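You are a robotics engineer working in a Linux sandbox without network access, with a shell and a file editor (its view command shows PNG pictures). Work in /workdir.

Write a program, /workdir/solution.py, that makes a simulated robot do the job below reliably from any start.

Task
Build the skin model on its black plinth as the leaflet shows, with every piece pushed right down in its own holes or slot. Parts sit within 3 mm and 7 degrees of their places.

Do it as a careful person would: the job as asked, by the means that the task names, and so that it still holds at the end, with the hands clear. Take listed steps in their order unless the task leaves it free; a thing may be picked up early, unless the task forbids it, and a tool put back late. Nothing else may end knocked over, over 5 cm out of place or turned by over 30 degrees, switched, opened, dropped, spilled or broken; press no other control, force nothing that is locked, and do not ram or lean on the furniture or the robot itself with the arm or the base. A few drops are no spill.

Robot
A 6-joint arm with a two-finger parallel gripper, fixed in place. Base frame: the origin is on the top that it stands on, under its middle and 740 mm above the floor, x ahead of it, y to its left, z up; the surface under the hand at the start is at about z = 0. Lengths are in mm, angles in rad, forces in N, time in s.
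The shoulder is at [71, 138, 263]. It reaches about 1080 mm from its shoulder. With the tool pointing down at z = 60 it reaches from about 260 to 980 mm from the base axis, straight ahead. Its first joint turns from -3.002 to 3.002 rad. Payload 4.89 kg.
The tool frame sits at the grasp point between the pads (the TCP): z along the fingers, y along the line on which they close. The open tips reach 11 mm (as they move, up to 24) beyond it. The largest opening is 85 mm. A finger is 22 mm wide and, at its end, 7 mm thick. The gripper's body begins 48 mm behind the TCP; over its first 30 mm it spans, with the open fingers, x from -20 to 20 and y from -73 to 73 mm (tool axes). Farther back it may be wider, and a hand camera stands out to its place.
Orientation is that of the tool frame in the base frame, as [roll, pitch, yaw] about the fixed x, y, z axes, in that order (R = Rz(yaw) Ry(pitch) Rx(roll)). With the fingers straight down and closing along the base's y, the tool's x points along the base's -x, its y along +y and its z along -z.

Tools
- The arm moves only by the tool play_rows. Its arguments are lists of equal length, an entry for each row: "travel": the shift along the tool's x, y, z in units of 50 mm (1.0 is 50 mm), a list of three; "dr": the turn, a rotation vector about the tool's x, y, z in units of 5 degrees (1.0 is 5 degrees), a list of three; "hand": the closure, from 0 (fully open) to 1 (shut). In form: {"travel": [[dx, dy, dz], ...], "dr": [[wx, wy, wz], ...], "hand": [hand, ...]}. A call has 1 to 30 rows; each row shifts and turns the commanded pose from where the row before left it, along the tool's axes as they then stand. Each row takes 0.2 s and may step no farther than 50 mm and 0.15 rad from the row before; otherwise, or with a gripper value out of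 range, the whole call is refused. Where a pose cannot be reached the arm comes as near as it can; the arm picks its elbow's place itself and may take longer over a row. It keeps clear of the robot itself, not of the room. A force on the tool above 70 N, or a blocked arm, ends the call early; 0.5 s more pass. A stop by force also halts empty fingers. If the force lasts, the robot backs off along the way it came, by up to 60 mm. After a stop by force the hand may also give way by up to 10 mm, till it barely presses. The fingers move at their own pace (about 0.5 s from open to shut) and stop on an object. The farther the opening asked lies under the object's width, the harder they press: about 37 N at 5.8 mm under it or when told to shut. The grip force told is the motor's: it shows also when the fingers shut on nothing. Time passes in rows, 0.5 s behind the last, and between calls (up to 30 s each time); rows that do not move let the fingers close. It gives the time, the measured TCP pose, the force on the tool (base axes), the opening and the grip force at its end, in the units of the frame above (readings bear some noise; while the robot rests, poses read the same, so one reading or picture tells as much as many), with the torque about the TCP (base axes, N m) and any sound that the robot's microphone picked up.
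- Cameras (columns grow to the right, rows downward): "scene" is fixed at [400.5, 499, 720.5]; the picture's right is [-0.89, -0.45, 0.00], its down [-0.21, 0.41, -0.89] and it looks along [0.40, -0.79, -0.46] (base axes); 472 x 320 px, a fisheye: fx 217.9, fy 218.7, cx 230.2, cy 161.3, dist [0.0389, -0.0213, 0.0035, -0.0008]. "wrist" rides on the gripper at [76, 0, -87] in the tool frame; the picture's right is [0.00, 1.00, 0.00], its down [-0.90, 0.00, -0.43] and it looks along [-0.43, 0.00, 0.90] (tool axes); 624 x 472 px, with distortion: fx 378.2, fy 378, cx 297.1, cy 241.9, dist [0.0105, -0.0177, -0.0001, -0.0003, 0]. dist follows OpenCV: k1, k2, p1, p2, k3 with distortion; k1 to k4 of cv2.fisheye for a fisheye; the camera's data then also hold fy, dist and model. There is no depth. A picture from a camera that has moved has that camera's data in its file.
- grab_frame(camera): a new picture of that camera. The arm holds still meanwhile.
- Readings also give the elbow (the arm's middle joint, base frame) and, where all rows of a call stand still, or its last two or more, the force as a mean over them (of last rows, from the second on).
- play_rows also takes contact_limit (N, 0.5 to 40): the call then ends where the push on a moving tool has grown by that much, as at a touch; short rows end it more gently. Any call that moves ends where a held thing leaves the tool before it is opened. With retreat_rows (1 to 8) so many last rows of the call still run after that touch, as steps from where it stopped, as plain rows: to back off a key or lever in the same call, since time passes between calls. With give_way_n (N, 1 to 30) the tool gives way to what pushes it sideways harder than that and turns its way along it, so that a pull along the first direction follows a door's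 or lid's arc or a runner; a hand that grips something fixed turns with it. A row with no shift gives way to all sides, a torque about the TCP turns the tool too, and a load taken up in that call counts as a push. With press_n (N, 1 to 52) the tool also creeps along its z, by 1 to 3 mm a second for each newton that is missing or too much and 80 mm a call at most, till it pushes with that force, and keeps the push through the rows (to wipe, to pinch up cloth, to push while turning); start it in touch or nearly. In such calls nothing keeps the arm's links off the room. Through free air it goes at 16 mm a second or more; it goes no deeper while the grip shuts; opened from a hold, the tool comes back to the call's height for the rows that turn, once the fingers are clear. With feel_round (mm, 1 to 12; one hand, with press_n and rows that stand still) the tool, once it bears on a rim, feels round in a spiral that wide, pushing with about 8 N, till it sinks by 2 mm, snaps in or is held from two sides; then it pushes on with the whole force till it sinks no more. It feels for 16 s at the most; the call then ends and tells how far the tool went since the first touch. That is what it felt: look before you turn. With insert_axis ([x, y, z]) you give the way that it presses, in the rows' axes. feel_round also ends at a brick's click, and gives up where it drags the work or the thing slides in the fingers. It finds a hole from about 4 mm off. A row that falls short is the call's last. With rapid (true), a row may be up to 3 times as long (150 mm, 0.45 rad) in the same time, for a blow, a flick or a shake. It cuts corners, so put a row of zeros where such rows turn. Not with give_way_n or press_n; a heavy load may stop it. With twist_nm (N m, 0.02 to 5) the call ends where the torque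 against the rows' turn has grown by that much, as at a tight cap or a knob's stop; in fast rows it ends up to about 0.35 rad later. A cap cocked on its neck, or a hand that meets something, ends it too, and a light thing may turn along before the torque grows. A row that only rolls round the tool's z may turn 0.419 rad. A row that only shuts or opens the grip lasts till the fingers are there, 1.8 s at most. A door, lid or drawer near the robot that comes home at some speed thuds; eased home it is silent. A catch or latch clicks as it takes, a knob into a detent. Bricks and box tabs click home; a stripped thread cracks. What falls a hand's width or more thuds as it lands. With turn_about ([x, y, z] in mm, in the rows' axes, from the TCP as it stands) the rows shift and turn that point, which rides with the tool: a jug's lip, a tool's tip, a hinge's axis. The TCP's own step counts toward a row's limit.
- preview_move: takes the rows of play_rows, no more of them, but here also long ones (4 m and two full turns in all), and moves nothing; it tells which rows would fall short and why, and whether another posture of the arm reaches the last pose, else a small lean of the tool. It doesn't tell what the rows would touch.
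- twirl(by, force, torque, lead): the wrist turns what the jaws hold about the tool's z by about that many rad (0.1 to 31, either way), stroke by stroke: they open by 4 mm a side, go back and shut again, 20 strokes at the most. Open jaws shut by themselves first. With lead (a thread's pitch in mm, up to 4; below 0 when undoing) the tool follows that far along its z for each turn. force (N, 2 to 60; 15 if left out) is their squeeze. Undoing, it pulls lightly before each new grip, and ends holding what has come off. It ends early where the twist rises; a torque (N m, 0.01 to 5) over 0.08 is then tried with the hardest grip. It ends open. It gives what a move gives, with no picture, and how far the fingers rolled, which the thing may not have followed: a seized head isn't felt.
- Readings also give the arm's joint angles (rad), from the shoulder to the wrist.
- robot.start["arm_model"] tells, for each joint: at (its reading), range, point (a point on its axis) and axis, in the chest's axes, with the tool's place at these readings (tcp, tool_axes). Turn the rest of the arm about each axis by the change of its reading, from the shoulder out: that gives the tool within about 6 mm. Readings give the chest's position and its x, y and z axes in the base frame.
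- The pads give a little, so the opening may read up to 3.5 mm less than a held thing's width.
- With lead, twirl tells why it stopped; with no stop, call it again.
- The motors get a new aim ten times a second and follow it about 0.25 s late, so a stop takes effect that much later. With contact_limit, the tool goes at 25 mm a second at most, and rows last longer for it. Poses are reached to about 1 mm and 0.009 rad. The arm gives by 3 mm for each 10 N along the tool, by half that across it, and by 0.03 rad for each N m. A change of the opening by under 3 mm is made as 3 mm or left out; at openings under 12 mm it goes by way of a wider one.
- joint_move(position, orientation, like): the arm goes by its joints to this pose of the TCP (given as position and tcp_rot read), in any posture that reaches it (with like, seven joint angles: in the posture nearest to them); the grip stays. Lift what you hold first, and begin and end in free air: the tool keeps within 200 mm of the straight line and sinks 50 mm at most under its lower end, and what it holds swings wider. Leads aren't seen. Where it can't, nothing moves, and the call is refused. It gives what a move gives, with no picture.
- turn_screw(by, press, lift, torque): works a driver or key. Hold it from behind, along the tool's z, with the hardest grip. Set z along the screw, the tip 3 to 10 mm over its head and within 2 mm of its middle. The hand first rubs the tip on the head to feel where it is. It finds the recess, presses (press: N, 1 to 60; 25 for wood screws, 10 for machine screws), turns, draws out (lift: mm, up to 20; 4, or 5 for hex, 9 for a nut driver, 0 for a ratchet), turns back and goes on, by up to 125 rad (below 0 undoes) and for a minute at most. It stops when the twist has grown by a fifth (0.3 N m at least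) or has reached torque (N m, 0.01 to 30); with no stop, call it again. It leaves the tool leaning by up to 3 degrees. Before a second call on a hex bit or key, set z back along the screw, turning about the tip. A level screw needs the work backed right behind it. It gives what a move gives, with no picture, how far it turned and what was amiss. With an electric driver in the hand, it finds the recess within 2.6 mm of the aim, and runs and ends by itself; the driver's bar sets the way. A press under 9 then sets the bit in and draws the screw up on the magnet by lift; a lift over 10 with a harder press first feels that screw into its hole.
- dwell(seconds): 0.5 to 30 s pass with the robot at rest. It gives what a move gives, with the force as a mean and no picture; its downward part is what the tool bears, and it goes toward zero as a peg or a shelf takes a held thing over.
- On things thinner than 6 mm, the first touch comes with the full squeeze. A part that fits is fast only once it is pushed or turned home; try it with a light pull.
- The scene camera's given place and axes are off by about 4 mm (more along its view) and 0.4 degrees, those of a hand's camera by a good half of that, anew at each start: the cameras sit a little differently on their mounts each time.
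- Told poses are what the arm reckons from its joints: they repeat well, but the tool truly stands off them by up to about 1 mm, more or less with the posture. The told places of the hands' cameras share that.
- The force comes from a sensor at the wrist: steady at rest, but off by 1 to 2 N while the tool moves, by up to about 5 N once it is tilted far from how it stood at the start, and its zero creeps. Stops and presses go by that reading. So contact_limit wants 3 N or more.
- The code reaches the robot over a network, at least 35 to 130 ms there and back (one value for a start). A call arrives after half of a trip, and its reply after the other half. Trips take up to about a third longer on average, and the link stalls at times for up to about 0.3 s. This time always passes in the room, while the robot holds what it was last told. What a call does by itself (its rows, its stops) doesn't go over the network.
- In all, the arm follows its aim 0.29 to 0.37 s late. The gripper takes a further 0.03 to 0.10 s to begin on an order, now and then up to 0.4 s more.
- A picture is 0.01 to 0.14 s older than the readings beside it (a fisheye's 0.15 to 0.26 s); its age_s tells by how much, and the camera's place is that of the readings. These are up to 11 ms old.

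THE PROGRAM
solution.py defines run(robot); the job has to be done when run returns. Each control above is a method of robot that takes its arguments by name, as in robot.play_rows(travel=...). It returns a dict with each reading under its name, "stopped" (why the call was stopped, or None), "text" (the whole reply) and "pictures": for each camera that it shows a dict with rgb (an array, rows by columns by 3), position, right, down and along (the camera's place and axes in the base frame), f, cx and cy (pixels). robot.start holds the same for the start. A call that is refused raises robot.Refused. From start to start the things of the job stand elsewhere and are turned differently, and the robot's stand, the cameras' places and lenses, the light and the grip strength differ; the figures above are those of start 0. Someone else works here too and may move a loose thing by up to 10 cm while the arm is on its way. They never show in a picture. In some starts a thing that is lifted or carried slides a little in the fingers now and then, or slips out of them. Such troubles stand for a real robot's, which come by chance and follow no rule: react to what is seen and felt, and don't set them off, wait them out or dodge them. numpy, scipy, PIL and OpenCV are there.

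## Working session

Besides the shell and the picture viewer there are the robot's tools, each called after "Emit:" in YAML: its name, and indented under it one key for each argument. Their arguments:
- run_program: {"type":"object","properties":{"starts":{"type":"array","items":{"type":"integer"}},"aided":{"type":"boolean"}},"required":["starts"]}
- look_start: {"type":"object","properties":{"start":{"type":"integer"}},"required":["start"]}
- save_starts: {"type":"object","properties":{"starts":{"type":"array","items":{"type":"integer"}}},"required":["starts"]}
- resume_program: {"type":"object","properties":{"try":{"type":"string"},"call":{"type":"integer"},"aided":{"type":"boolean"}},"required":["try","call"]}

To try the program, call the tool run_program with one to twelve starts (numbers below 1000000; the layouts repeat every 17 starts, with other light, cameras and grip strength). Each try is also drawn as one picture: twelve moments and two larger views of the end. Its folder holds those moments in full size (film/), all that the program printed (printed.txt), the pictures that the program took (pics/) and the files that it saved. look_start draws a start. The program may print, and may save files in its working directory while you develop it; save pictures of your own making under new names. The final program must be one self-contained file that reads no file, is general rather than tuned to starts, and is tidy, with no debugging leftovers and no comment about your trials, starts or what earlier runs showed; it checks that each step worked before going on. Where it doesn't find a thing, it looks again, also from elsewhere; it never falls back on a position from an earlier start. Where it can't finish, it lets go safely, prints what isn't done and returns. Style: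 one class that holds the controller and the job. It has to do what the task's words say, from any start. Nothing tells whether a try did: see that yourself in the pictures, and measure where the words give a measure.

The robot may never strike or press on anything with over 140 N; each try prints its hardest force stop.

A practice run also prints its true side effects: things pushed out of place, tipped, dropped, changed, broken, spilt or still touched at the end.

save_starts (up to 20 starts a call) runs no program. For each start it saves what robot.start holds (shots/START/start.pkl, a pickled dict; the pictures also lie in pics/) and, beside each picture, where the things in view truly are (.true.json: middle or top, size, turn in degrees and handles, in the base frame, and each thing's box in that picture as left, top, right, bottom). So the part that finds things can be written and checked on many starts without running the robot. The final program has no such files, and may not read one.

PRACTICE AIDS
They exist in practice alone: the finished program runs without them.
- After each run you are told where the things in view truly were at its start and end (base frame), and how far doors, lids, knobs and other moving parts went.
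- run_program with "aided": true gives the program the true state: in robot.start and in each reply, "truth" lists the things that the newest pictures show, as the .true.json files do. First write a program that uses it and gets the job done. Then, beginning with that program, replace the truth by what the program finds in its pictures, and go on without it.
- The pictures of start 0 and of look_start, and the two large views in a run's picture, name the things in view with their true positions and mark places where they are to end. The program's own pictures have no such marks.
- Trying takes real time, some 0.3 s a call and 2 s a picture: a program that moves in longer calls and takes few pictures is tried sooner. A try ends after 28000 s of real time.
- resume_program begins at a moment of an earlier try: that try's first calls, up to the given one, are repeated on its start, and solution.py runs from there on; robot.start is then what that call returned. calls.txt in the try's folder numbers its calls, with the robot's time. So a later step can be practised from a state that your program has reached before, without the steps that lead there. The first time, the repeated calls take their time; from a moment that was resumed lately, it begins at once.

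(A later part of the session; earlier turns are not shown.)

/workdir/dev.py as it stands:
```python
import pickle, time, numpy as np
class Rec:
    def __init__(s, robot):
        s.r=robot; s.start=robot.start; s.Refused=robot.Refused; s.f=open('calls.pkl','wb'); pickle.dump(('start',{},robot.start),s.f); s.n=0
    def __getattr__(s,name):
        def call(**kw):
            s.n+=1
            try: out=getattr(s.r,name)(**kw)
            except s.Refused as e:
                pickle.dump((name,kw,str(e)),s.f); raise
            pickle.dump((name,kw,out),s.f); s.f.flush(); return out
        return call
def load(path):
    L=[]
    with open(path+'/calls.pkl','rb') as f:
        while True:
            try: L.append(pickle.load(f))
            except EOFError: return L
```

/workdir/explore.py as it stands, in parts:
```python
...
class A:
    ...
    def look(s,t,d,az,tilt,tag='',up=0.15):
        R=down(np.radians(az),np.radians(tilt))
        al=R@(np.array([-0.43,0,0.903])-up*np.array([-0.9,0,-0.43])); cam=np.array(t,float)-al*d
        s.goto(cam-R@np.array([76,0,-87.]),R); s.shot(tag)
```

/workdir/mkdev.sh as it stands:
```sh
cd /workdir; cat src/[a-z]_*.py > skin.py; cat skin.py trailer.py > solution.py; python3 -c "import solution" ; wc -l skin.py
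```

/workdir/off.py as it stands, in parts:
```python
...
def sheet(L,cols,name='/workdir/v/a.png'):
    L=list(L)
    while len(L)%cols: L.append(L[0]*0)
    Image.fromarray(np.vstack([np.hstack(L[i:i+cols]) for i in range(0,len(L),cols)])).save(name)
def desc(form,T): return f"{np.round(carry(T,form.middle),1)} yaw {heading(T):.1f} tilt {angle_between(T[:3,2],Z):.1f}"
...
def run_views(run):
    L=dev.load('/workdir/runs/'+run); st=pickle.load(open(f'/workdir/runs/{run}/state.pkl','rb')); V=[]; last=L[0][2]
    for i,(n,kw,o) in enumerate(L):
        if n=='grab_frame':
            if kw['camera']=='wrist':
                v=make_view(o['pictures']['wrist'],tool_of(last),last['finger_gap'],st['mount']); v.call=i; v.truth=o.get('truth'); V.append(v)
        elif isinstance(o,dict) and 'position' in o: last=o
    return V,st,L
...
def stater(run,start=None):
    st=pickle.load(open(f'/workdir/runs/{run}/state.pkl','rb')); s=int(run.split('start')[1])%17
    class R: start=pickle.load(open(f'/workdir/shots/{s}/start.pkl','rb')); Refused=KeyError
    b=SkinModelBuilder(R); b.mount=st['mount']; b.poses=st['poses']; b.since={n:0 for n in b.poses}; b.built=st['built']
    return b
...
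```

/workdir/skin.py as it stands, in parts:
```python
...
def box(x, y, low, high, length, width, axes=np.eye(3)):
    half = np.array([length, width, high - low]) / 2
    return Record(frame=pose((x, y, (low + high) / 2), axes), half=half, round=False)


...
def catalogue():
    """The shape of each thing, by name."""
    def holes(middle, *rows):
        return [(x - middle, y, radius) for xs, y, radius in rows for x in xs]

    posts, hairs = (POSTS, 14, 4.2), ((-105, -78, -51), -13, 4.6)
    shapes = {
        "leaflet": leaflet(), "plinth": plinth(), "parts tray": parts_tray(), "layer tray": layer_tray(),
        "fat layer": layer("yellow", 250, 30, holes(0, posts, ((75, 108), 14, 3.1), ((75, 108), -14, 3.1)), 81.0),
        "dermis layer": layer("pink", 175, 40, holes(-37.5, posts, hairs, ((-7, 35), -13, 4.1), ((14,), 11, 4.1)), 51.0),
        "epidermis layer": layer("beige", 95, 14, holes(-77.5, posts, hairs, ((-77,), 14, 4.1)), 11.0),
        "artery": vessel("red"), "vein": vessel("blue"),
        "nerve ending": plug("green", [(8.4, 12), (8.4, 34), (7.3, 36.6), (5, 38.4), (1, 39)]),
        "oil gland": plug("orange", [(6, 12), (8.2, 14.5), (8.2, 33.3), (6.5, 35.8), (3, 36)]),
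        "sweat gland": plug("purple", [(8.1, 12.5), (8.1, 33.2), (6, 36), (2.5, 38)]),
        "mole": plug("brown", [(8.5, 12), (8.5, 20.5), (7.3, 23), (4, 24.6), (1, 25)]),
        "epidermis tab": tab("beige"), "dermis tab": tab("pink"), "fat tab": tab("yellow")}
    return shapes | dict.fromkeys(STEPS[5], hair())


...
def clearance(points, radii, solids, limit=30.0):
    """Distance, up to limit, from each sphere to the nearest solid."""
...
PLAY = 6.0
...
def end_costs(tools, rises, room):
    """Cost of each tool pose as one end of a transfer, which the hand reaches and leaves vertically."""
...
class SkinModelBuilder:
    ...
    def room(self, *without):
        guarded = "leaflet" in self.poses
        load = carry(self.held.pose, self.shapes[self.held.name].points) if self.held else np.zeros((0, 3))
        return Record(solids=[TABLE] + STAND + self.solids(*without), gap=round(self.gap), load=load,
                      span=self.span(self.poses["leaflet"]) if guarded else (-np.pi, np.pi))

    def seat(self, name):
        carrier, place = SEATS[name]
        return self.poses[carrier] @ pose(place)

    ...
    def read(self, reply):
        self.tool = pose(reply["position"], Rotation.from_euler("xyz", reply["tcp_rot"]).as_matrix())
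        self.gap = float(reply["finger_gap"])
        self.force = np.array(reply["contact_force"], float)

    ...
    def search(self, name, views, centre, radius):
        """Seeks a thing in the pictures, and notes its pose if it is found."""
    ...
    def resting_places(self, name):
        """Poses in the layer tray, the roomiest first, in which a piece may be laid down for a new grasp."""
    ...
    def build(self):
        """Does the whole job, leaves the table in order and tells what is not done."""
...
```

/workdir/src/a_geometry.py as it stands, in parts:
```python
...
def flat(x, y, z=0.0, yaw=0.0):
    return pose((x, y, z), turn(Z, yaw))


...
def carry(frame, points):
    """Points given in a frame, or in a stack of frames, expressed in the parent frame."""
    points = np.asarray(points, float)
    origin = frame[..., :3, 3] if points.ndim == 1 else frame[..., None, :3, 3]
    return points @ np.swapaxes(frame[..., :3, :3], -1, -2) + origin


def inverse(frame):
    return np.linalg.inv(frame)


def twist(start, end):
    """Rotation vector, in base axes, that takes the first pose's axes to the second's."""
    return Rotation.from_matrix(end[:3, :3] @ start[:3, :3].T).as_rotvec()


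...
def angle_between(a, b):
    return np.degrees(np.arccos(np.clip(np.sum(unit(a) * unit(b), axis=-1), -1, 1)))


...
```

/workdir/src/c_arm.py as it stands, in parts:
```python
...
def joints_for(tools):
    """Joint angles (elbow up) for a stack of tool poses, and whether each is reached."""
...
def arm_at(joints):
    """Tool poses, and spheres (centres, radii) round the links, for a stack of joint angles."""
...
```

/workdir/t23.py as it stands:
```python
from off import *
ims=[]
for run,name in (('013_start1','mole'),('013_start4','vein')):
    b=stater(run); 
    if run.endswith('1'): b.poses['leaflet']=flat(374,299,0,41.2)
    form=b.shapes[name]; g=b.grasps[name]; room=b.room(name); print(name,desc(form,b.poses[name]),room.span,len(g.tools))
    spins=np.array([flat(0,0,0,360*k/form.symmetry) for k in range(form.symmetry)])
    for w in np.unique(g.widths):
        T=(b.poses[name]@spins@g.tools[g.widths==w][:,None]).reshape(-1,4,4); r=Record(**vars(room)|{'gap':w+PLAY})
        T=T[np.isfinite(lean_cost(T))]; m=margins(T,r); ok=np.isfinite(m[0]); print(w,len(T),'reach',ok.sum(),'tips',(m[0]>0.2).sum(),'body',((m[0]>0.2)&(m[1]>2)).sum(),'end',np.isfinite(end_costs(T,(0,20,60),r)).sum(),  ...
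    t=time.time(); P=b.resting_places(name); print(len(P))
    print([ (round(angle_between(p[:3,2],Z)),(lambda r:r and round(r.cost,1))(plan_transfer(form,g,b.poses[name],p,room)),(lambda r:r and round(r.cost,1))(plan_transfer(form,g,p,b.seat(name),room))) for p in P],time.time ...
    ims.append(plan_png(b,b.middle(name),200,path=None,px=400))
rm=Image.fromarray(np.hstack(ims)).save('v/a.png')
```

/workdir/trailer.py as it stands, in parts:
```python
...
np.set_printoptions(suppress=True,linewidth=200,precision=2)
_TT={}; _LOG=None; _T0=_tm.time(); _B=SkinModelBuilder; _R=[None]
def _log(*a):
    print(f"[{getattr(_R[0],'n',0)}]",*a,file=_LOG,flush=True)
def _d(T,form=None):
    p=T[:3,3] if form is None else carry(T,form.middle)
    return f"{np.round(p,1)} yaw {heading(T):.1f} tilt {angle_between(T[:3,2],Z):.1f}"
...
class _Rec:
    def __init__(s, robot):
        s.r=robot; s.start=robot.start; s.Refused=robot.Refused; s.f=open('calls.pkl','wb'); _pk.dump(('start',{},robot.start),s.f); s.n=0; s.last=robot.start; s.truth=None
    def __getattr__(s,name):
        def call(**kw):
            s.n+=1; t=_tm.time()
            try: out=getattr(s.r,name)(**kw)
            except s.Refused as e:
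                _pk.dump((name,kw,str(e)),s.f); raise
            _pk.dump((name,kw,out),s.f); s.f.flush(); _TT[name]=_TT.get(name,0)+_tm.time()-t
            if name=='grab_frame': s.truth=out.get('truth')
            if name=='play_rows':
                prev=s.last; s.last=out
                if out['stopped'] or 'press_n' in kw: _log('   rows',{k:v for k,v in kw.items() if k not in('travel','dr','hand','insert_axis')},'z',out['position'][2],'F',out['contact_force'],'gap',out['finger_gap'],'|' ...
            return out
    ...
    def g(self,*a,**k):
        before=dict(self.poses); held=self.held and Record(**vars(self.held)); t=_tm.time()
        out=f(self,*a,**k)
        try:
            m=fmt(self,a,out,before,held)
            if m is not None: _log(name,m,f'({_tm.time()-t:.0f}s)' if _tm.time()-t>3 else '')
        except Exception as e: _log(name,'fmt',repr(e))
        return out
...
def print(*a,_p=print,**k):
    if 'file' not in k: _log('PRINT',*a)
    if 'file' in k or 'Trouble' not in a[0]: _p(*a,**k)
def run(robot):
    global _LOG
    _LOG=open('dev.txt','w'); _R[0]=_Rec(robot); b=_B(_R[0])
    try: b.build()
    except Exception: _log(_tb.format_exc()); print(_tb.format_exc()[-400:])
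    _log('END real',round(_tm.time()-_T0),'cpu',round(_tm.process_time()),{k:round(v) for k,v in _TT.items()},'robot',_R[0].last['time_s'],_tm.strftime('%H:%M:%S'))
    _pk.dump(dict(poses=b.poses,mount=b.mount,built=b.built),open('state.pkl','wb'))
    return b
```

```bash
cd /workdir && sed -i 's/m\[0\].max())/m[0].max(initial=-9))/' t23.py && cat >> t23.py <<'E'
b=stater('013_start1'); b.poses['leaflet']=flat(374,299,0,41.2); name='mole'; form=b.shapes[name]; g=b.grasps[name]; room=b.room(name)
print(b.poses['layer tray'][:3,3], b.seat(name)[:3,3])
spins=np.array([flat(0,0,0,360*k/form.symmetry) for k in range(form.symmetry)])
for p in b.resting_places(name)[8:]:
    T=(p@spins@g.tools[:,None]).reshape(-1,4,4); r=Record(**vars(room)|{'gap':17+PLAY}); tl=np.repeat(np.round(angle_between(g.tools[:,:3,2],-Z)),24)
    c=end_costs(T,(0,20,60),r); print(desc(form,p),np.unique(tl[np.isfinite(c)]))
T=(b.seat(name)@spins@g.tools[:,None]).reshape(-1,4,4); c=end_costs(T,(0,6,37),r); print(np.unique(tl[np.isfinite(c)]))
T=(b.poses[name]@spins@g.tools[:,None]).reshape(-1,4,4); c=end_costs(T,(0,6,37),r); print(np.unique(tl[np.isfinite(c)]))
E
python3 t23.py | tail -18
```

```text
16
[(0, None, np.float64(6.3)), (0, None, np.float64(6.3)), (0, None, np.float64(6.3)), (0, None, np.float64(6.3)), (0, None, np.float64(6.3)), (0, None, np.float64(6.3)), (0, None, np.float64(6.3)), (0, None, np.float64(6.3)), (90, None, None), (90, None, None), (90, None, None), (90, None, None), (90, None, None), (90, None, None), (90, None, None), (90, None, None)] 7.930697917938232
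vein [862.5 278.3   5.8] yaw 142.8 tilt 81.0 (np.float64(-3.141592653589793), np.float64(3.141592653589793)) 474
15.0 0 reach 0 tips 0 body 0 end 0 -9.0
54.0 360 reach 240 tips 0 body 0 end 0 -1.0526719093322754
16
[(0, None, np.float64(1.5)), (0, None, np.float64(1.2)), (0, None, np.float64(1.2)), (0, None, np.float64(1.2)), (0, None, np.float64(1.5)), (0, None, np.float64(1.2)), (0, None, np.float64(1.2)), (0, None, np.float64(1.2)), (81, None, np.float64(7.0)), (81, None, np.float64(9.4)), (81, None, None), (81, None, None), (81, None, np.float64(7.0)), (81, None, np.float64(6.0)), (81, None, None), (81, None, np.float64(6.1))] 1.2510840892791748
[ 322.07 -189.74   -0.13] [549.97 -72.22  89.75]
[ 322.1 -189.7   11.9] yaw 40.9 tilt 90.0 [30. 45. 60. 75. 90.]
[ 322.1 -189.7   11.9] yaw 85.9 tilt 90.0 [ 30.  45.  60.  75.  90. 105.]
[ 322.1 -189.7   11.9] yaw 130.9 tilt 90.0 [ 45.  60.  75.  90. 105. 120. 135. 150.]
[ 322.1 -189.7   11.9] yaw 175.9 tilt 90.0 [ 75.  90. 105. 120. 135. 150.]
[ 322.1 -189.7   11.9] yaw -139.1 tilt 90.0 [ 90. 105. 120. 135. 150.]
[ 322.1 -189.7   11.9] yaw -94.1 tilt 90.0 [ 75.  90. 105. 120. 135. 150.]
[ 322.1 -189.7   11.9] yaw -49.1 tilt 90.0 [ 30.  45.  60.  75.  90. 105. 120. 135. 150.]
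[ 322.1 -189.7   11.9] yaw -4.1 tilt 90.0 [ 30.  45.  60.  75.  90. 105.]
[ 0. 15. 30.]
[135. 150. 165. 180.]
```

View /workdir/v/a.png

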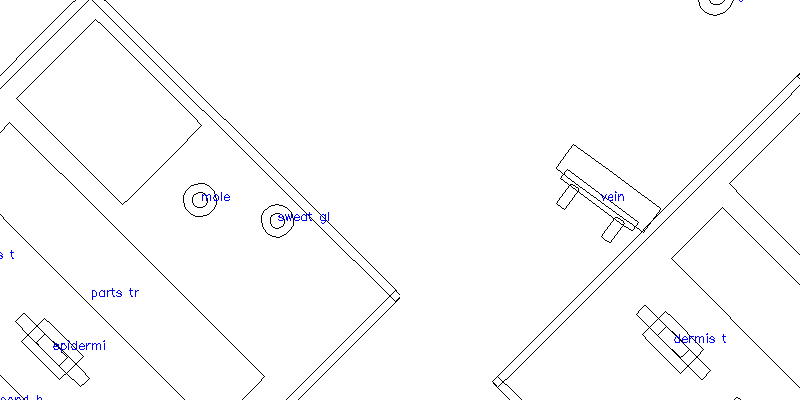

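```bash
cd /workdir && cp solution.py sol_013.py && cat > solution.py <<'E'
def run(robot):
    s=robot.start
    print({k:s[k] for k in s if k not in('pictures','text','arm_model','truth')})
    print(s['text'][:600])
    robot.grab_frame(camera='scene'); robot.grab_frame(camera='wrist')
E
sed -n '235,260p;300,315p' runs/013_start1/calls.txt | tr '\n' ';'
```

```text
235 445.6 s play_rows;236 445.6 s grab_frame;237 448.7 s play_rows;238 450.1 s play_rows;239 452.1 s play_rows;240 455.0 s play_rows;241 456.2 s play_rows;242 461.1 s play_rows;243 462.5 s play_rows;244 464.2 s play_rows;245 465.3 s play_rows;246 466.2 s play_rows;247 467.6 s play_rows;248 468.5 s play_rows;249 469.4 s play_rows;250 470.3 s play_rows;251 472.4 s play_rows;252 472.4 s grab_frame;253 476.5 s play_rows;254 476.6 s grab_frame;255 478.9 s play_rows;256 478.9 s grab_frame;257 481.3 s play_rows;258 481.3 s grab_frame;259 484.8 s play_rows;260 484.9 s grab_frame;300 533.1 s play_rows;301 534.0 s play_rows;302 534.9 s play_rows;303 535.8 s play_rows;304 536.8 s play_rows;305 537.6 s play_rows;306 538.5 s play_rows;307 539.6 s play_rows;308 541.6 s play_rows;309 541.6 s grab_frame;310 542.8 s play_rows;311 544.2 s play_rows;312 545.3 s play_rows;313 547.3 s play_rows;314 548.3 s play_rows;315 549.2 s play_rows;
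```

Emit:
resume_program:
  try: "013_start1"
  call: 313

```text
start 1: the program ran to its end; ended at 547 s after 2 calls; force stops 1, the hardest at 91 N; side effects: none; picture: runs/014_start1/film.png
truly, at the start (base frame, mm): skin model plinth middle [532.0, 10.0, 50.0], turned 127.0 degrees; fat layer middle [268.0, -128.0, 19.0], turned 41.0 degrees; dermis layer middle [322.0, -190.0, 24.0], turned 41.0 degrees; epidermis layer middle [377.0, -253.0, 11.0], turned 41.0 degrees; model artery middle [815.0, 190.0, 21.0], turned 45.0 degrees; model vein middle [853.0, 319.0, 15.0], turned 24.0 degrees; model sweat gland middle [774.0, 119.0, 23.0], turned -13.0 degrees; model mole middle [784.0, 158.0, 17.0], turned 92.0 degrees; model oil gland middle [660.0, 331.0, 8.0], turned -135.0 degrees; model nerve ending middle [747.0, 343.0, 24.0], turned -141.0 degrees; model hair middle [633.0, 216.0, 57.0], turned 45.0 degrees; model hair middle [658.0, 240.0, 57.0], turned 45.0 degrees; model hair middle [682.0, 265.0, 57.0], turned 45.0 degrees; epidermis name tab middle [709.0, 231.0, 22.0], turned 45.0 degrees; dermis name tab middle [755.0, 277.0, 22.0], turned 45.0 degrees; fat name tab middle [663.0, 185.0, 22.0], turned 45.0 degrees
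truly, at the end (base frame, mm): skin model plinth middle [532.0, 10.0, 50.0], turned 127.0 degrees; fat layer middle [515.0, -3.0, 33.0], turned 128.0 degrees; dermis layer middle [538.0, -33.0, 68.0], turned 127.0 degrees; epidermis layer middle [562.0, -64.0, 95.0], turned 127.0 degrees; model artery middle [469.0, 56.0, 51.0], turned -53.0 degrees; model vein middle [449.0, 83.0, 51.0], turned 128.0 degrees; model oil gland middle [660.0, 331.0, 8.0], turned -135.0 degrees; epidermis name tab middle [709.0, 231.0, 22.0], turned 45.0 degrees; dermis name tab middle [755.0, 277.0, 22.0], turned 45.0 degrees; fat name tab middle [663.0, 185.0, 22.0], turned 45.0 degrees; skin model leaflet middle [322.0, 219.0, 133.0], turned 42.0 degrees
{'stopped': 'stopped in row 6: the force on the tool passed its limit at 91 N (the readings are from after the stop); the commanded pose is now the measured one', 'time_s': 547.3, 'position': [256.5, 279.0, 259.2], 'tcp_rot': [2.813, 0.244, 1.546], 'contact_force': [-1.1, -0.8, 4.9], 'moment': [0.06, -0.3, 0.0], 'finger_gap': 85.7, 'gripper_force': 0.8, 'joint angles': [0.845, -0.258, 0.0, 2.353, 2.129, 1.976, 2.391], 'elbow': [-17.0, -76.0, 674.1], "joints allow a turn about the tool's z of": [0.524, -5.411], 'chest position': [-0.0, 0.0, 263.0], 'chest axes': [[1.0, 0.0, 0.0], [0.0, 1.0, 0.0], [0.0, 0.0, 1.0]], 'stops so far': '1, the hardest at 91 N', 'stopped in row 6': 'the force on the tool passed its limit at 91 N (the readings are from after the stop); the commanded pose is now the measured one'}
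time_s: 547.3
position: [256.5, 279.0, 259.2]
tcp_rot: [2.813, 0.244, 1.546]
contact_force: [-1.1, -0.8, 4.9]
moment: [0.06, -0.3, 0.0]
finger_gap: 85.7
gripper_force: 0.8
joint angles: [0.845, -0.258, 0.0, 2.353, 2.129, 1.976, 2.391]
elbow: [-17.0, -76.0, 674.1]
joints allow a turn about the tool's z of: [0.524, -5.411]
chest position: [-0.0, 0.0, 263.0]
chest axes: [[1.0, 0.0, 0.0], [0.0, 1.0, 0.0], [0.0, 0.0, 1.0]]
stops so far: 1, the hardest at 91 N
stopped in row 6: the force on the tool passed its limit at 91 N (the readings are from after the stop); the commanded pose is now the measur
```

```bash
cd /workdir && cp sol_013.py solution.py && python3 - <<'E'
from off import *
for r in ('013_start1','013_start9','013_start2','013_start7','013_start10'):
    b=stater(r); print(r,desc(b.shapes['leaflet'],b.poses['leaflet']),b.poses['leaflet'][:3,3])
E
grep -n "leaflet" runs/013_start1/dev.txt | head -8 | cut -c1-200; grep -n "leaflet" runs/013_start9/dev.txt | cut -c1-200 | head -20;  grep -n "leaflet" runs/013_start7/dev.txt | cut -c1-200 | head -20; ls runs/014_start1 runs/014_start1/*/
```

```text
013_start1 [320.8 219.  132.6] yaw 41.4 tilt 0.3 [320.34 218.52   0.08]
013_start9 [352.9 178.  131.8] yaw 42.6 tilt 0.3 [352.62 177.22  -0.7 ]
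013_start2 [ 396.  -219.4  132.8] yaw 131.8 tilt 0.0 [ 396.18 -219.18    0.27]
013_start7 [394.  215.4 132.3] yaw 41.6 tilt 0.0 [394.2  215.24  -0.16]
013_start10 [430.5 252.2 134.9] yaw 42.3 tilt 0.0 [430.61 251.91   2.38]
4:[9] search leaflet True [319.4 221.6 131. ] yaw 41.8 tilt 0.2 best 0.67 
22:[26] leaflet_aside span [0.   3.14] d[94.66 25.36  0.  ] r[ 0. -0. -0.] 
23:[30] confirm leaflet True v13 [322.6 218.3 132.9] yaw 41.7 tilt 0.1 d[ 0.63 -0.85  0.71] r[ 0.06 -0.    0.43] m[0.91 0.86 0.87] n[97 90 59] 
24:[41] confirm leaflet True v15 [374.5 299.3 133. ] yaw 41.5 tilt 0.0 d[-2.32  0.29  2.32] r[-0.06  0.23 -0.05] m[0.77 0.75] n[62 90] 
139:[237] confirm leaflet True v73 [374.2 299.5 132.7] yaw 41.2 tilt 0.1 d[-0.25 -0.08 -0.12] r[ 0.03  0.04 -0.18] m[0.83 0.78 0.71 0.48] n[85 62 91 42] 
140:[256] search leaflet False  best 0.09 
141:[262] search leaflet False  best 0.18 
142:[268] search leaflet False  best 0.06 
4:[9] search leaflet False  best 0.31 
5:[11] search leaflet False  best 0.31 
6:[13] search leaflet False  best 0.31 
7:[15] search leaflet True [355.4 179.5 130.3] yaw 42.2 tilt 0.1 best 0.73 
25:[32] leaflet_aside span [-0.36  3.14] d[108.   0.   0.] r[-0. -0. -0.] 
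26:[36] confirm leaflet True v16 [354.6 179.7 132.2] yaw 42.6 tilt 0.1 d[-0.04  0.14  0.33] r[0.01 0.02 0.  ] m[0.67 0.82 0.73 0.89] n[135  97  60  82] 
27:[47] confirm leaflet True v18 [434.8 252.9 132.2] yaw 42.5 tilt 0.0 d[ 2.24 -0.74  0.19] r[-0.12 -0.27 -0.26] m[0.63 0.66] n[ 61 119] 
135:[471] confirm leaflet True v204 [435.  253.  131.1] yaw 42.5 tilt 0.1 d[ 0.22 -0.12 -1.14] r[-0.03 -0.03  0.06] m[0.54 0.73 0.42 0.21 0.21] n[ 97 114  73 131 130] 
136:[490] search leaflet False  best 0.10 
137:[496] search leaflet False  best 0.28 
138:[502] search leaflet False  best 0.03 
139:[506] search leaflet False  best 0.03 
140:[512] PRINT Trouble: the leaflet is nowhere to be seen.
141:[520] search leaflet False  best 0.26 
142:[526] search leaflet False  best 0.08 
143:[532] search leaflet False  best 0.23 
144:[538] search leaflet False  best 0.23 
145:[543] search leaflet False  best 0.23 
146:[549] PRINT Trouble: the leaflet is nowhere to be seen.
147:[558] search leaflet False  best 0.34 
4:[9] search leaflet True [392.5 212.9 133.4] yaw 40.0 tilt 0.1 best 0.72 
22:[25] leaflet_aside span [-0.48  3.14] d[58.  0.  0.] r[-0. -0. -0.] 
23:[29] confirm leaflet True v13 [394.6 211.1 131.9] yaw 41.6 tilt 0.1 d[-1.86 -3.78 -0.22] r[-0.01 -0.01  0.82] m[0.27 0.22 0.92 0.96] n[126  91  61  69] 
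24:[40] confirm leaflet True v15 [439.2 255.2 133.3] yaw 41.4 tilt 0.0 d[3.18 1.01 1.89] r[ 0.01  0.17 -0.16] m[0.75 0.66] n[ 62 120] 
359:[498] confirm leaflet True v133 [438.8 255.3 133.2] yaw 41.2 tilt 0.1 d[-0.07  0.46  0.41] r[ 0.08 -0.01 -0.09] m[0.69 0.69 0.74 0.45] n[94 82 62 52] 
360:[509] confirm leaflet True v135 [394.  215.4 132.3] yaw 41.6 tilt 0.0 d[ 0.44 -1.32 -1.12] r[-0.18  0.17  0.24] m[0.76 0.75] n[ 63 119] 
runs/014_start1:
calls.txt
film
film.png
pics
printed.txt
solution.py

runs/014_start1/film/:
00_0s.png
01_30s.png
02_52s.png
03_89s.png
04_119s.png
05_160s.png
06_192s.png
07_243s.png
08_306s.png
09_381s.png
10_477s.png
11_547s.png

runs/014_start1/pics/:
356_scene.json
356_scene.png
357_wrist.json
357_wrist.png
```

```bash
cd /workdir && rm -f v/a.png && python3 - <<'E'
from PIL import Image
a=Image.open('runs/014_start1/pics/356_scene.png'); b=Image.open('runs/014_start1/film/11_547s.png'); c=Image.open('runs/014_start1/film/10_477s.png'); print(b.size)
b=b.resize((480,int(480*b.size[1]/b.size[0])));c=c.resize(b.size)
im=Image.new('RGB',(472+960,max(320,b.size[1]))); im.paste(a,(0,0)); im.paste(c,(472,0)); im.paste(b,(952,0)); im.save('v/a.png')
E
```

```text
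(640, 400)
```

View /workdir/v/a.png

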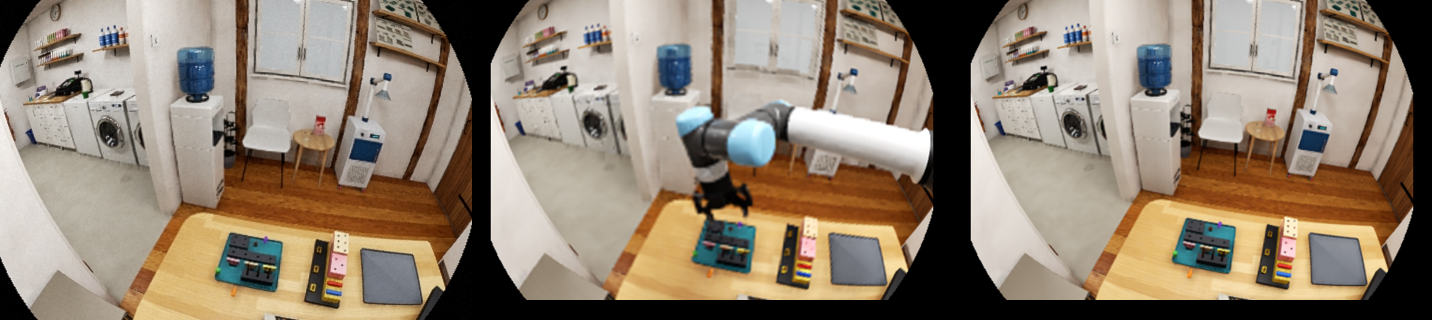

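```bash
cd /workdir && python3 - <<'E'
s=open('trailer.py').read()
s=s.replace("s.f=open('calls.pkl','wb'); _pk.dump(('start',{},robot.start),s.f); s.n=0; s.last=robot.start; s.truth=None",
"s.k=0; s.f=open('calls00.pkl','wb'); _pk.dump(('start',{},robot.start),s.f); s.n=_N0[0]; s.last=robot.start; s.truth=None")
s=s.replace("            s.n+=1; t=_tm.time()\n","            s.n+=1; t=_tm.time()\n            if s.f.tell()>25e6: s.k+=1; s.f=open(f'calls{s.k:02d}.pkl','wb')\n")
s=s.replace("_R=[None]","_R=[None]; _N0=[0]; _ST={}; _HOOK=[None]")
s=s.replace("                if out['stopped'] or 'press_n' in kw:","                if 'short' in out['text'] or 'near as' in out['text']: _log('   TEXT',[l[:200] for l in out['text'].split('\\n') if 'short' in l or 'near as' in l])\n                if out['stopped'] or 'press_n' in kw:")
s=s.replace("def run(robot):","""_att=_B.attempt
def _attempt(self,step,*a):
    if not self.held:
        _ST[_R[0].n]=dict(step=step.__name__+' '+' '.join(x for x in a if isinstance(x,str)),poses=dict(self.poses),mount=self.mount,built=list(self.built),lost=dict(self.lost),closure=self.closure,leaflet_home=self.leaflet_home); _pk.dump(_ST,open('states.pkl','wb'))
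    return _att(self,step,*a)
_B.attempt=_attempt
def run(robot):""")
s=s.replace("    try: b.build()","    try: (_HOOK[0] or _B.build)(b)")
open('trailer.py','w').write(s)
s=open('dev.py').read()
s=s[:s.index('def load')]+'''def load(path):
    import glob
    L=[]
    for p in sorted(glob.glob(path+'/calls*.pkl')):
        with open(p,'rb') as f:
            while True:
                try: L.append(pickle.load(f))
                except EOFError: break
    return L
'''
open('dev.py','w').write(s)
E
cat > mkres.py <<'E'
# mkres.py run call|final codefile [n0] : solution.py that restores the builder's state and runs the code (b)
import sys,pickle,os,base64,numpy as np
run,call,code=sys.argv[1:4]
os.system('sh mkdev.sh >/dev/null')
st=pickle.load(open(f'runs/{run}/state.pkl','rb')) if call=='final' else pickle.load(open(f'runs/{run}/states.pkl','rb'))[int(call)]
print(st.pop('step',''))
body=''.join('    '+l for l in open(code))
open('solution.py','a').write(f'''
import base64 as _b64
_N0[0]={sys.argv[4] if len(sys.argv)>4 else call}
def _hook(b):
    vars(b).update(_pk.loads(_b64.b64decode({base64.b64encode(pickle.dumps(st))!r}))); b.since=dict.fromkeys(b.poses,0)
{body}
_HOOK[0]=_hook
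''')
E
cat > h1.py <<'E'
b.closure=1-40/85
_mv=b.move
def mv(legs,*a,**k):
    g=legs[-1][-1]; r=_mv(legs,*a,**k); _log('move',r,'goal',_d(g),joints_for(g[None])[0],'got',_d(b.tool),_R[0].last['joint angles'],'\n',_R[0].last['text'][-500:] if not r else ''); return r
b.move=mv
_log(b.room().span,_R[0].last['joint angles'],_d(b.tool))
pts=carry(b.poses['leaflet'],b.shapes['leaflet'].outlines[0].points)
b.look(pts,200+0.4*420,25,2,['leaflet'])
E
python3 mkres.py 013_start1 final h1.py 244
```

```text
(no output)
```

Emit:
resume_program:
  try: "013_start1"
  call: 244

```text
start 1: the program ran to its end; ended at 467 s after 2 calls; force stops 0; side effects: none; picture: runs/015_start1/film.png
truly, at the start (base frame, mm): skin model plinth middle [532.0, 10.0, 50.0], turned 127.0 degrees; fat layer middle [268.0, -128.0, 19.0], turned 41.0 degrees; dermis layer middle [322.0, -190.0, 24.0], turned 41.0 degrees; epidermis layer middle [377.0, -253.0, 11.0], turned 41.0 degrees; model artery middle [815.0, 190.0, 21.0], turned 45.0 degrees; model vein middle [853.0, 319.0, 15.0], turned 24.0 degrees; model sweat gland middle [774.0, 119.0, 23.0], turned -13.0 degrees; model mole middle [784.0, 158.0, 17.0], turned 92.0 degrees; model oil gland middle [660.0, 331.0, 8.0], turned -135.0 degrees; model nerve ending middle [747.0, 343.0, 24.0], turned -141.0 degrees; model hair middle [633.0, 216.0, 57.0], turned 45.0 degrees; model hair middle [658.0, 240.0, 57.0], turned 45.0 degrees; model hair middle [682.0, 265.0, 57.0], turned 45.0 degrees; epidermis name tab middle [709.0, 231.0, 22.0], turned 45.0 degrees; dermis name tab middle [755.0, 277.0, 22.0], turned 45.0 degrees; fat name tab middle [663.0, 185.0, 22.0], turned 45.0 degrees
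truly, at the end (base frame, mm): skin model plinth middle [532.0, 10.0, 50.0], turned 127.0 degrees; fat layer middle [515.0, -3.0, 33.0], turned 128.0 degrees; dermis layer middle [538.0, -33.0, 68.0], turned 127.0 degrees; epidermis layer middle [562.0, -64.0, 95.0], turned 127.0 degrees; model artery middle [469.0, 56.0, 51.0], turned -53.0 degrees; model vein middle [449.0, 83.0, 51.0], turned 128.0 degrees; model sweat gland middle [774.0, 119.0, 23.0], turned -13.0 degrees; model mole middle [784.0, 158.0, 17.0], turned 92.0 degrees; model oil gland middle [660.0, 331.0, 8.0], turned -135.0 degrees; model nerve ending middle [747.0, 343.0, 24.0], turned -141.0 degrees; model hair middle [682.0, 265.0, 57.0], turned 45.0 degrees; epidermis name tab middle [709.0, 231.0, 22.0], turned 45.0 degrees; dermis name tab middle [755.0, 277.0, 22.0], turned 45.0 degrees; fat name tab middle [663.0, 185.0, 22.0], turned 45.0 degrees; skin model leaflet middle [322.0, 222.0, 133.0], turned 42.0 degrees
```

```bash
cd /workdir && cat runs/015_start1/dev.txt | cut -c1-420
```

```text
[244] (np.float64(0.0), np.float64(3.141592653589793)) [0.888, -0.222, 0.0, 2.173, 1.854, 2.079, 0.188] [267.8 281.2 311.4] yaw -138.5 tilt 150.4
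[245]    TEXT ["out of reach, approached as far as the arm can: row 2 (row 2: the arm would meet the robot's body; short by 25.0 mm and 0.122 rad)"]
[245] move False goal [262.9 257.6 387.9] yaw -155.1 tilt 162.0 [[ 0.72 -0.42  2.08  1.68  1.88  0.3 ]] got [267.8 273.3 338.3] yaw -144.3 tilt 155.0 [0.827, -0.297, 0.0, 2.143, 1.796, 2.005, 0.225] 
 2.707, 0.045, -2.519]
contact_force: [0.2, 0.0, -0.4]
moment: [-0.02, -0.03, -0.02]
finger_gap: 40.0
gripper_force: 0.0
joint angles: [0.827, -0.297, 0.0, 2.143, 1.796, 2.005, 0.225]
elbow: [-29.0, -87.2, 668.9]
out of reach, approached as far as the arm can: row 2 (row 2: the arm would meet the robot's body; short by 25.0 mm and 0.122 rad)
joints allow a turn about the tool's z of: [2.793, -3.142]
chest position: [-0.0, 0.0, 263.0]
chest axes: [[1.0, 0.0, 0.0], [0.0, 1.0, 0.0], [0.0, 0.0, 1.0]]
[246]    TEXT ["out of reach, approached as far as the arm can: row 1 (row 1: the arm would meet the robot's body; short by 26.0 mm and 0.122 rad)"]
[246] move False goal [262.9 257.6 387.9] yaw -155.1 tilt 162.0 [[ 0.72 -0.42  2.08  1.68  1.88  0.3 ]] got [267.9 273.3 338.2] yaw -144.2 tilt 154.9 [0.827, -0.295, 0.0, 2.143, 1.796, 2.005, 0.225] 
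 .705, 0.044, -2.517]
contact_force: [-0.1, 0.0, -0.5]
moment: [-0.02, -0.08, -0.01]
finger_gap: 40.0
gripper_force: 0.0
joint angles: [0.827, -0.295, 0.0, 2.143, 1.796, 2.005, 0.225]
elbow: [-29.1, -86.1, 670.1]
out of reach, approached as far as the arm can: row 1 (row 1: the arm would meet the robot's body; short by 26.0 mm and 0.122 rad)
joints allow a turn about the tool's z of: [2.793, -3.142]
chest position: [-0.0, 0.0, 263.0]
chest axes: [[1.0, 0.0, 0.0], [0.0, 1.0, 0.0], [0.0, 0.0, 1.0]]
[246] END real 412 cpu 2 {'play_rows': 2} robot 467.0 20:52:08
```

```bash
cd /workdir && cat > h1.py <<'E'
import re
def prev(js):
    P=[b.aim]+list(arm_at(np.array(js))[0]); rows=[inverse(a)@c for a,c in zip(P,P[1:])]
    t=b.robot.preview_move(travel=[(r[:3,3]/50).tolist() for r in rows],dr=[np.degrees(twist(np.eye(4),r)/5).tolist() for r in rows],hand=[0.0]*len(rows))
    return t['text']
j0=joints_for(b.tool[None])[0][0]
first=True
for base in (-1.6,-0.8,0,0.8,1.3):
  for el,pit in ((1.6,1.3),(2.1,1.7),(2.5,2.1)):
    js=[j0+(np.array([base,0.1,el,pit+.3,1.57,0])-j0)*k/6 for k in range(1,7)]+[np.array([base,-0.05*k,el,pit,1.57,0]) for k in range(1,21)]
    t=prev(js)
    if first: _log(t[:900]); first=False
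    m=re.search(r'rows? (\d+)[^\n]{0,90}',t); _log(base,el,m and (round(-0.05*(int(m.group(1))-6),2),m.group(0)))
E
python3 - <<'E'
import os
os.system('cd /workdir; sh mkdev.sh')
body=''.join('    '+l for l in open('/workdir/h1.py'))
open('/workdir/solution.py','a').write(f'\ndef _hook(b):\n{body}\n_HOOK[0]=_hook\n')
E
cat > mkhook.py <<'E'
import os,sys
os.system('cd /workdir; sh mkdev.sh')
body=''.join('    '+l for l in open(sys.argv[1]))
open('/workdir/solution.py','a').write(f'\ndef _hook(b):\n{body}\n_HOOK[0]=_hook\n')
E
```

```text
1447 skin.py
```

Emit:
run_program:
  starts: [1]
  aided: true

```text
start 1: the program ran to its end; ended at 2 s after 15 calls; force stops 0; side effects: none; picture: runs/016_start1/film.png
truly, at the start (base frame, mm): skin model plinth middle [532.0, 10.0, 50.0], turned 127.0 degrees; fat layer middle [268.0, -128.0, 19.0], turned 41.0 degrees; dermis layer middle [322.0, -190.0, 24.0], turned 41.0 degrees; epidermis layer middle [377.0, -253.0, 11.0], turned 41.0 degrees; model artery middle [815.0, 190.0, 21.0], turned 45.0 degrees; model vein middle [853.0, 319.0, 15.0], turned 24.0 degrees; model sweat gland middle [774.0, 119.0, 23.0], turned -13.0 degrees; model mole middle [784.0, 158.0, 17.0], turned 92.0 degrees; model oil gland middle [660.0, 331.0, 8.0], turned -135.0 degrees; model nerve ending middle [747.0, 343.0, 24.0], turned -141.0 degrees; model hair middle [633.0, 216.0, 57.0], turned 45.0 degrees; model hair middle [658.0, 240.0, 57.0], turned 45.0 degrees; model hair middle [682.0, 265.0, 57.0], turned 45.0 degrees; epidermis name tab middle [709.0, 231.0, 22.0], turned 45.0 degrees; dermis name tab middle [755.0, 277.0, 22.0], turned 45.0 degrees; fat name tab middle [663.0, 185.0, 22.0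], turned 45.0 degrees
truly, at the end (base frame, mm): skin model plinth middle [532.0, 10.0, 50.0], turned 127.0 degrees; fat layer middle [268.0, -128.0, 19.0], turned 41.0 degrees; dermis layer middle [322.0, -190.0, 24.0], turned 41.0 degrees; epidermis layer middle [377.0, -253.0, 11.0], turned 41.0 degrees; model artery middle [815.0, 190.0, 21.0], turned 45.0 degrees; model vein middle [853.0, 319.0, 15.0], turned 24.0 degrees; model sweat gland middle [774.0, 119.0, 23.0], turned -13.0 degrees; model mole middle [784.0, 158.0, 17.0], turned 92.0 degrees; model oil gland middle [660.0, 331.0, 8.0], turned -135.0 degrees; model nerve ending middle [747.0, 343.0, 24.0], turned -141.0 degrees; model hair middle [633.0, 216.0, 57.0], turned 45.0 degrees; model hair middle [658.0, 240.0, 57.0], turned 45.0 degrees; model hair middle [682.0, 265.0, 57.0], turned 45.0 degrees; epidermis name tab middle [709.0, 231.0, 22.0], turned 45.0 degrees; dermis name tab middle [755.0, 277.0, 22.0], turned 45.0 degrees; fat name tab middle [663.0, 185.0, 22.0], turned 45.0 degrees
```

```bash
cd /workdir && cat runs/016*/dev.txt | cut -c1-500
```

```text
[1] every row is in reach
[1] -1.6 1.6 None
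[2] -1.6 2.1 None
[3] -1.6 2.5 None
[4] -0.8 1.6 None
[5] -0.8 2.1 None
[6] -0.8 2.5 None
[7] 0 1.6 None
[8] 0 2.1 None
[9] 0 2.5 None
[10] 0.8 1.6 (-0.35, 'row 13, 14, 15, 16, 17, 18, 19, 20, 21, 22, 23, 24, 25, 26 (row 13: the arm would meet the robot')
[11] 0.8 2.1 (-0.35, 'row 13, 14, 15, 16, 17, 18, 19, 20, 21, 22, 23, 24, 25, 26 (row 13: the arm would meet the robot')
[12] 0.8 2.5 (-0.35, 'row 13, 14, 15, 16, 17, 18, 19, 20, 21, 22, 23, 24, 25, 26 (row 13: the arm would meet the robot')
[13] 1.3 1.6 (-0.3, 'row 12, 13, 14, 15, 16, 17, 18, 19, 20, 21, 22, 23, 24, 25, 26 (row 12: the arm would meet the r')
[14] 1.3 2.1 (-0.3, 'row 12, 13, 14, 15, 16, 17, 18, 19, 20, 21, 22, 23, 24, 25, 26 (row 12: the arm would meet the r')
[15] 1.3 2.5 (-0.3, 'row 12, 13, 14, 15, 16, 17, 18, 19, 20, 21, 22, 23, 24, 25, 26 (row 12: the arm would meet the r')
[15] END real 4 cpu 1 {'preview_move': 3} robot 0.0 21:00:02
```

```bash
cd /workdir && cat > h1.py <<'E'
import re
def prev(js):
    P=[b.aim]+list(arm_at(np.array(js))[0]); rows=[inverse(a)@c for a,c in zip(P,P[1:])]
    try: t=b.robot.preview_move(travel=[(r[:3,3]/50).tolist() for r in rows],dr=[np.degrees(twist(np.eye(4),r)/5).tolist() for r in rows],hand=[0.0]*len(rows))
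    except b.robot.Refused as e: return 'row 0 '+str(e)
    return t['text']
j0=joints_for(b.tool[None])[0][0]
for el,pit in ((1.7,1.4),(2.4,2.1)):
  out=[]
  for base in np.arange(-2.8,2.81,0.2):
    js=[j0+(np.array([base,0.35,el,pit+.4,1.57,0])-j0)*k/7 for k in range(1,8)]+[np.array([base,0.35-0.05*k,el,pit,1.57,0]) for k in range(1,24)]
    t=prev(js)
    m=re.search(r'rows? (\d+)[^\n(]*\(?([^\n]{0,50})',t); out.append(f"{base:.1f}:"+(f"{0.35-0.05*(int(m.group(1))-7):.2f}{'' if 'body' in t else '?'+m.group(2)}" if m else '-'))
  _log(el,' '.join(out))
_log({k:v for k,v in b.robot.start['arm_model'].items()})
E
python3 mkhook.py h1.py
```

```text
1447 skin.py
```

Emit:
run_program:
  starts: [2]
  aided: true

```text
start 2: the program ran to its end; ended at 4 s after 58 calls; force stops 0; side effects: none; picture: runs/017_start2/film.png
truly, at the start (base frame, mm): skin model plinth middle [611.0, 13.0, 50.0], turned 82.0 degrees; fat layer middle [747.0, -271.0, 19.0], turned 135.0 degrees; dermis layer middle [806.0, -212.0, 24.0], turned 135.0 degrees; epidermis layer middle [865.0, -154.0, 11.0], turned 135.0 degrees; model artery middle [308.0, 344.0, 15.0], turned -65.0 degrees; model vein middle [433.0, 283.0, 21.0], turned 4.0 degrees; model sweat gland middle [460.0, 213.0, 23.0], turned 57.0 degrees; model mole middle [499.0, 193.0, 17.0], turned 38.0 degrees; model oil gland middle [196.0, 251.0, 18.0], turned 19.0 degrees; model nerve ending middle [268.0, 187.0, 24.0], turned -44.0 degrees; model hair middle [376.0, 96.0, 57.0], turned 133.0 degrees; model hair middle [352.0, 122.0, 57.0], turned 133.0 degrees; model hair middle [328.0, 147.0, 57.0], turned 133.0 degrees; epidermis name tab middle [363.0, 173.0, 22.0], turned 133.0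 degrees; dermis name tab middle [319.0, 221.0, 22.0], turned 133.0 degrees; fat name tab middle [407.0, 125.0, 22.0], turned 133.0 degrees
truly, at the end (base frame, mm): skin model plinth middle [611.0, 13.0, 50.0], turned 82.0 degrees; fat layer middle [747.0, -271.0, 19.0], turned 135.0 degrees; dermis layer middle [806.0, -212.0, 24.0], turned 135.0 degrees; epidermis layer middle [865.0, -154.0, 11.0], turned 135.0 degrees; model artery middle [308.0, 344.0, 15.0], turned -65.0 degrees; model vein middle [433.0, 283.0, 21.0], turned 4.0 degrees; model sweat gland middle [460.0, 213.0, 23.0], turned 57.0 degrees; model mole middle [499.0, 193.0, 17.0], turned 38.0 degrees; model oil gland middle [196.0, 251.0, 18.0], turned 19.0 degrees; model nerve ending middle [268.0, 187.0, 24.0], turned -44.0 degrees; model hair middle [376.0, 96.0, 57.0], turned 133.0 degrees; model hair middle [352.0, 122.0, 57.0], turned 133.0 degrees; model hair middle [328.0, 147.0, 57.0], turned 133.0 degrees; epidermis name tab middle [363.0, 173.0, 22.0], turned 133.0 degrees; dermis name tab middle [319.0, 221.0, 22.0], turned 133.0 degrees; fat name tab middle [407.0, 125.0, 22.0], turned 133.0 degrees
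```

```bash
cd /workdir && cat runs/017*/dev.txt | cut -c1-1500
```

```text
[29] 1.7 -2.8:0.40 -2.6:0.40 -2.4:0.40 -2.2:0.35 -2.0:0.35 -1.8:- -1.6:- -1.4:- -1.2:- -1.0:- -0.8:- -0.6:- -0.4:- -0.2:- 0.0:- 0.2:- 0.4:- 0.6:-0.40 0.8:-0.35 1.0:-0.30 1.2:-0.30 1.4:-0.25 1.6:-0.20 1.8:-0.10 2.0:-0.05 2.2:0.35 2.4:0.35 2.6:0.40 2.8:0.40
[58] 2.4 -2.8:0.40 -2.6:0.40 -2.4:0.40 -2.2:0.35 -2.0:0.35 -1.8:- -1.6:- -1.4:- -1.2:- -1.0:- -0.8:- -0.6:- -0.4:- -0.2:- 0.0:- 0.2:- 0.4:- 0.6:-0.40 0.8:-0.35 1.0:-0.30 1.2:-0.30 1.4:-0.25 1.6:-0.20 1.8:-0.10 2.0:-0.05 2.2:0.35 2.4:0.35 2.6:0.40 2.8:0.40
[58] {'at': [0.61244, 0.12531, 0.0, 1.73782, 1.86331, 1.57045, 0.61174], 'range': [[-2.96706, 2.96706], [-1.65806, 1.95477], [0.0, 0.0], [0.03491, 2.86234], [-1.15192, 4.76475], [-2.96706, 2.96706], [-3.05433, 3.05433]], 'point': [[60.0, 0.0, 0.0], [-19.3, 112.9, 0.0], [-19.3, 112.9, 0.0], [99.4, 36.2, 421.7], [406.6, 252.0, 308.8], [333.6, 355.9, 308.8], [415.4, 413.5, 208.8]], 'axis': [[0.0, 0.0, 1.0], [-0.5748, 0.8183, 0.0], [0.0, 0.0, 0.0], [-0.5748, 0.8183, 0.0], [0.5748, -0.8183, 0.0], [-0.8183, -0.5748, -0.0003], [0.0, 0.0004, -1.0]], 'slides': [False, False, False, False, False, False, False], 'tcp': [415.4, 413.5, 66.7], 'tool_axes': [[-1.0, -0.0007, 0.0], [-0.0007, 1.0, 0.0004], [0.0, 0.0004, -1.0]]}
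[58] END real 15 cpu 1 {'preview_move': 14} robot 0.0 21:00:48
```

```bash
cd /workdir && python3 - <<'E'
from off import *
from scipy.optimize import least_squares
B=[(0.6,-.375),(.8,-.325),(1.0,-.29),(1.2,-.27),(1.4,-.225),(1.6,-.175),(1.8,-.09),(2.0,-.025),(-1.9,.35)]
J=np.array([[b,s,1.7,1.4,1.57,0] for b,s in B]); _,C,R=arm_at(J)
F=np.array([[b,s,1.7,1.4,1.57,0] for b in np.arange(-1.8,.41,.2) for s in np.arange(-.8,.36,.1)]); _,C2,R2=arm_at(F)
def f(p): return clearance(C,R,[box(p[0],p[1],0,1000,p[2],p[3])],200).min(1)
def g(p): return clearance(C2,R2,[box(p[0],p[1],0,1000,p[2],p[3])],200).min(1)
for p0 in ([-120,-170,80,80],[-200,-200,200,200]):
    r=least_squares(lambda p:np.r_[f(p),np.minimum(g(p),0)],p0,diff_step=1e-2); print(r.x,f(r.x),g(r.x).min())
E
```

```text
[ -78.66 -212.66   -9.6   154.03] [-17.44   2.25   8.13   5.7    2.99  -0.18   1.5   -2.16  -0.02] 1.6983184814453125
[ -17.54 -341.48  -88.99  533.16] [ 15.52  -7.68   2.79 -10.48  -2.07   6.08  -1.41  -1.29   3.46] -3.7234725952148438
```

```bash
cd /workdir && rm -f v/a.png && python3 - <<'E'
from off import *
V,st,L=run_views('009_start0'); print(len(V),[ (v.call,np.round(v.tool[:3,3])) for v in V][4:30:3])
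im=[(255*V[k].rgb**.8).astype(np.uint8)[::-1,::-1] for k in (5,7,len(V)-1,len(V)-3)]
sheet(im,2)
E
```

```text
25 [(13, array([ 311., -262.,  163.])), (23, array([ 348., -315.,  149.])), (31, array([695., 164., 310.])), (38, array([628.,  53., 253.])), (44, array([409., -64., 200.])), (60, array([597.,  84., 154.])), (78, array([ 352., -357.,  187.]))]
```

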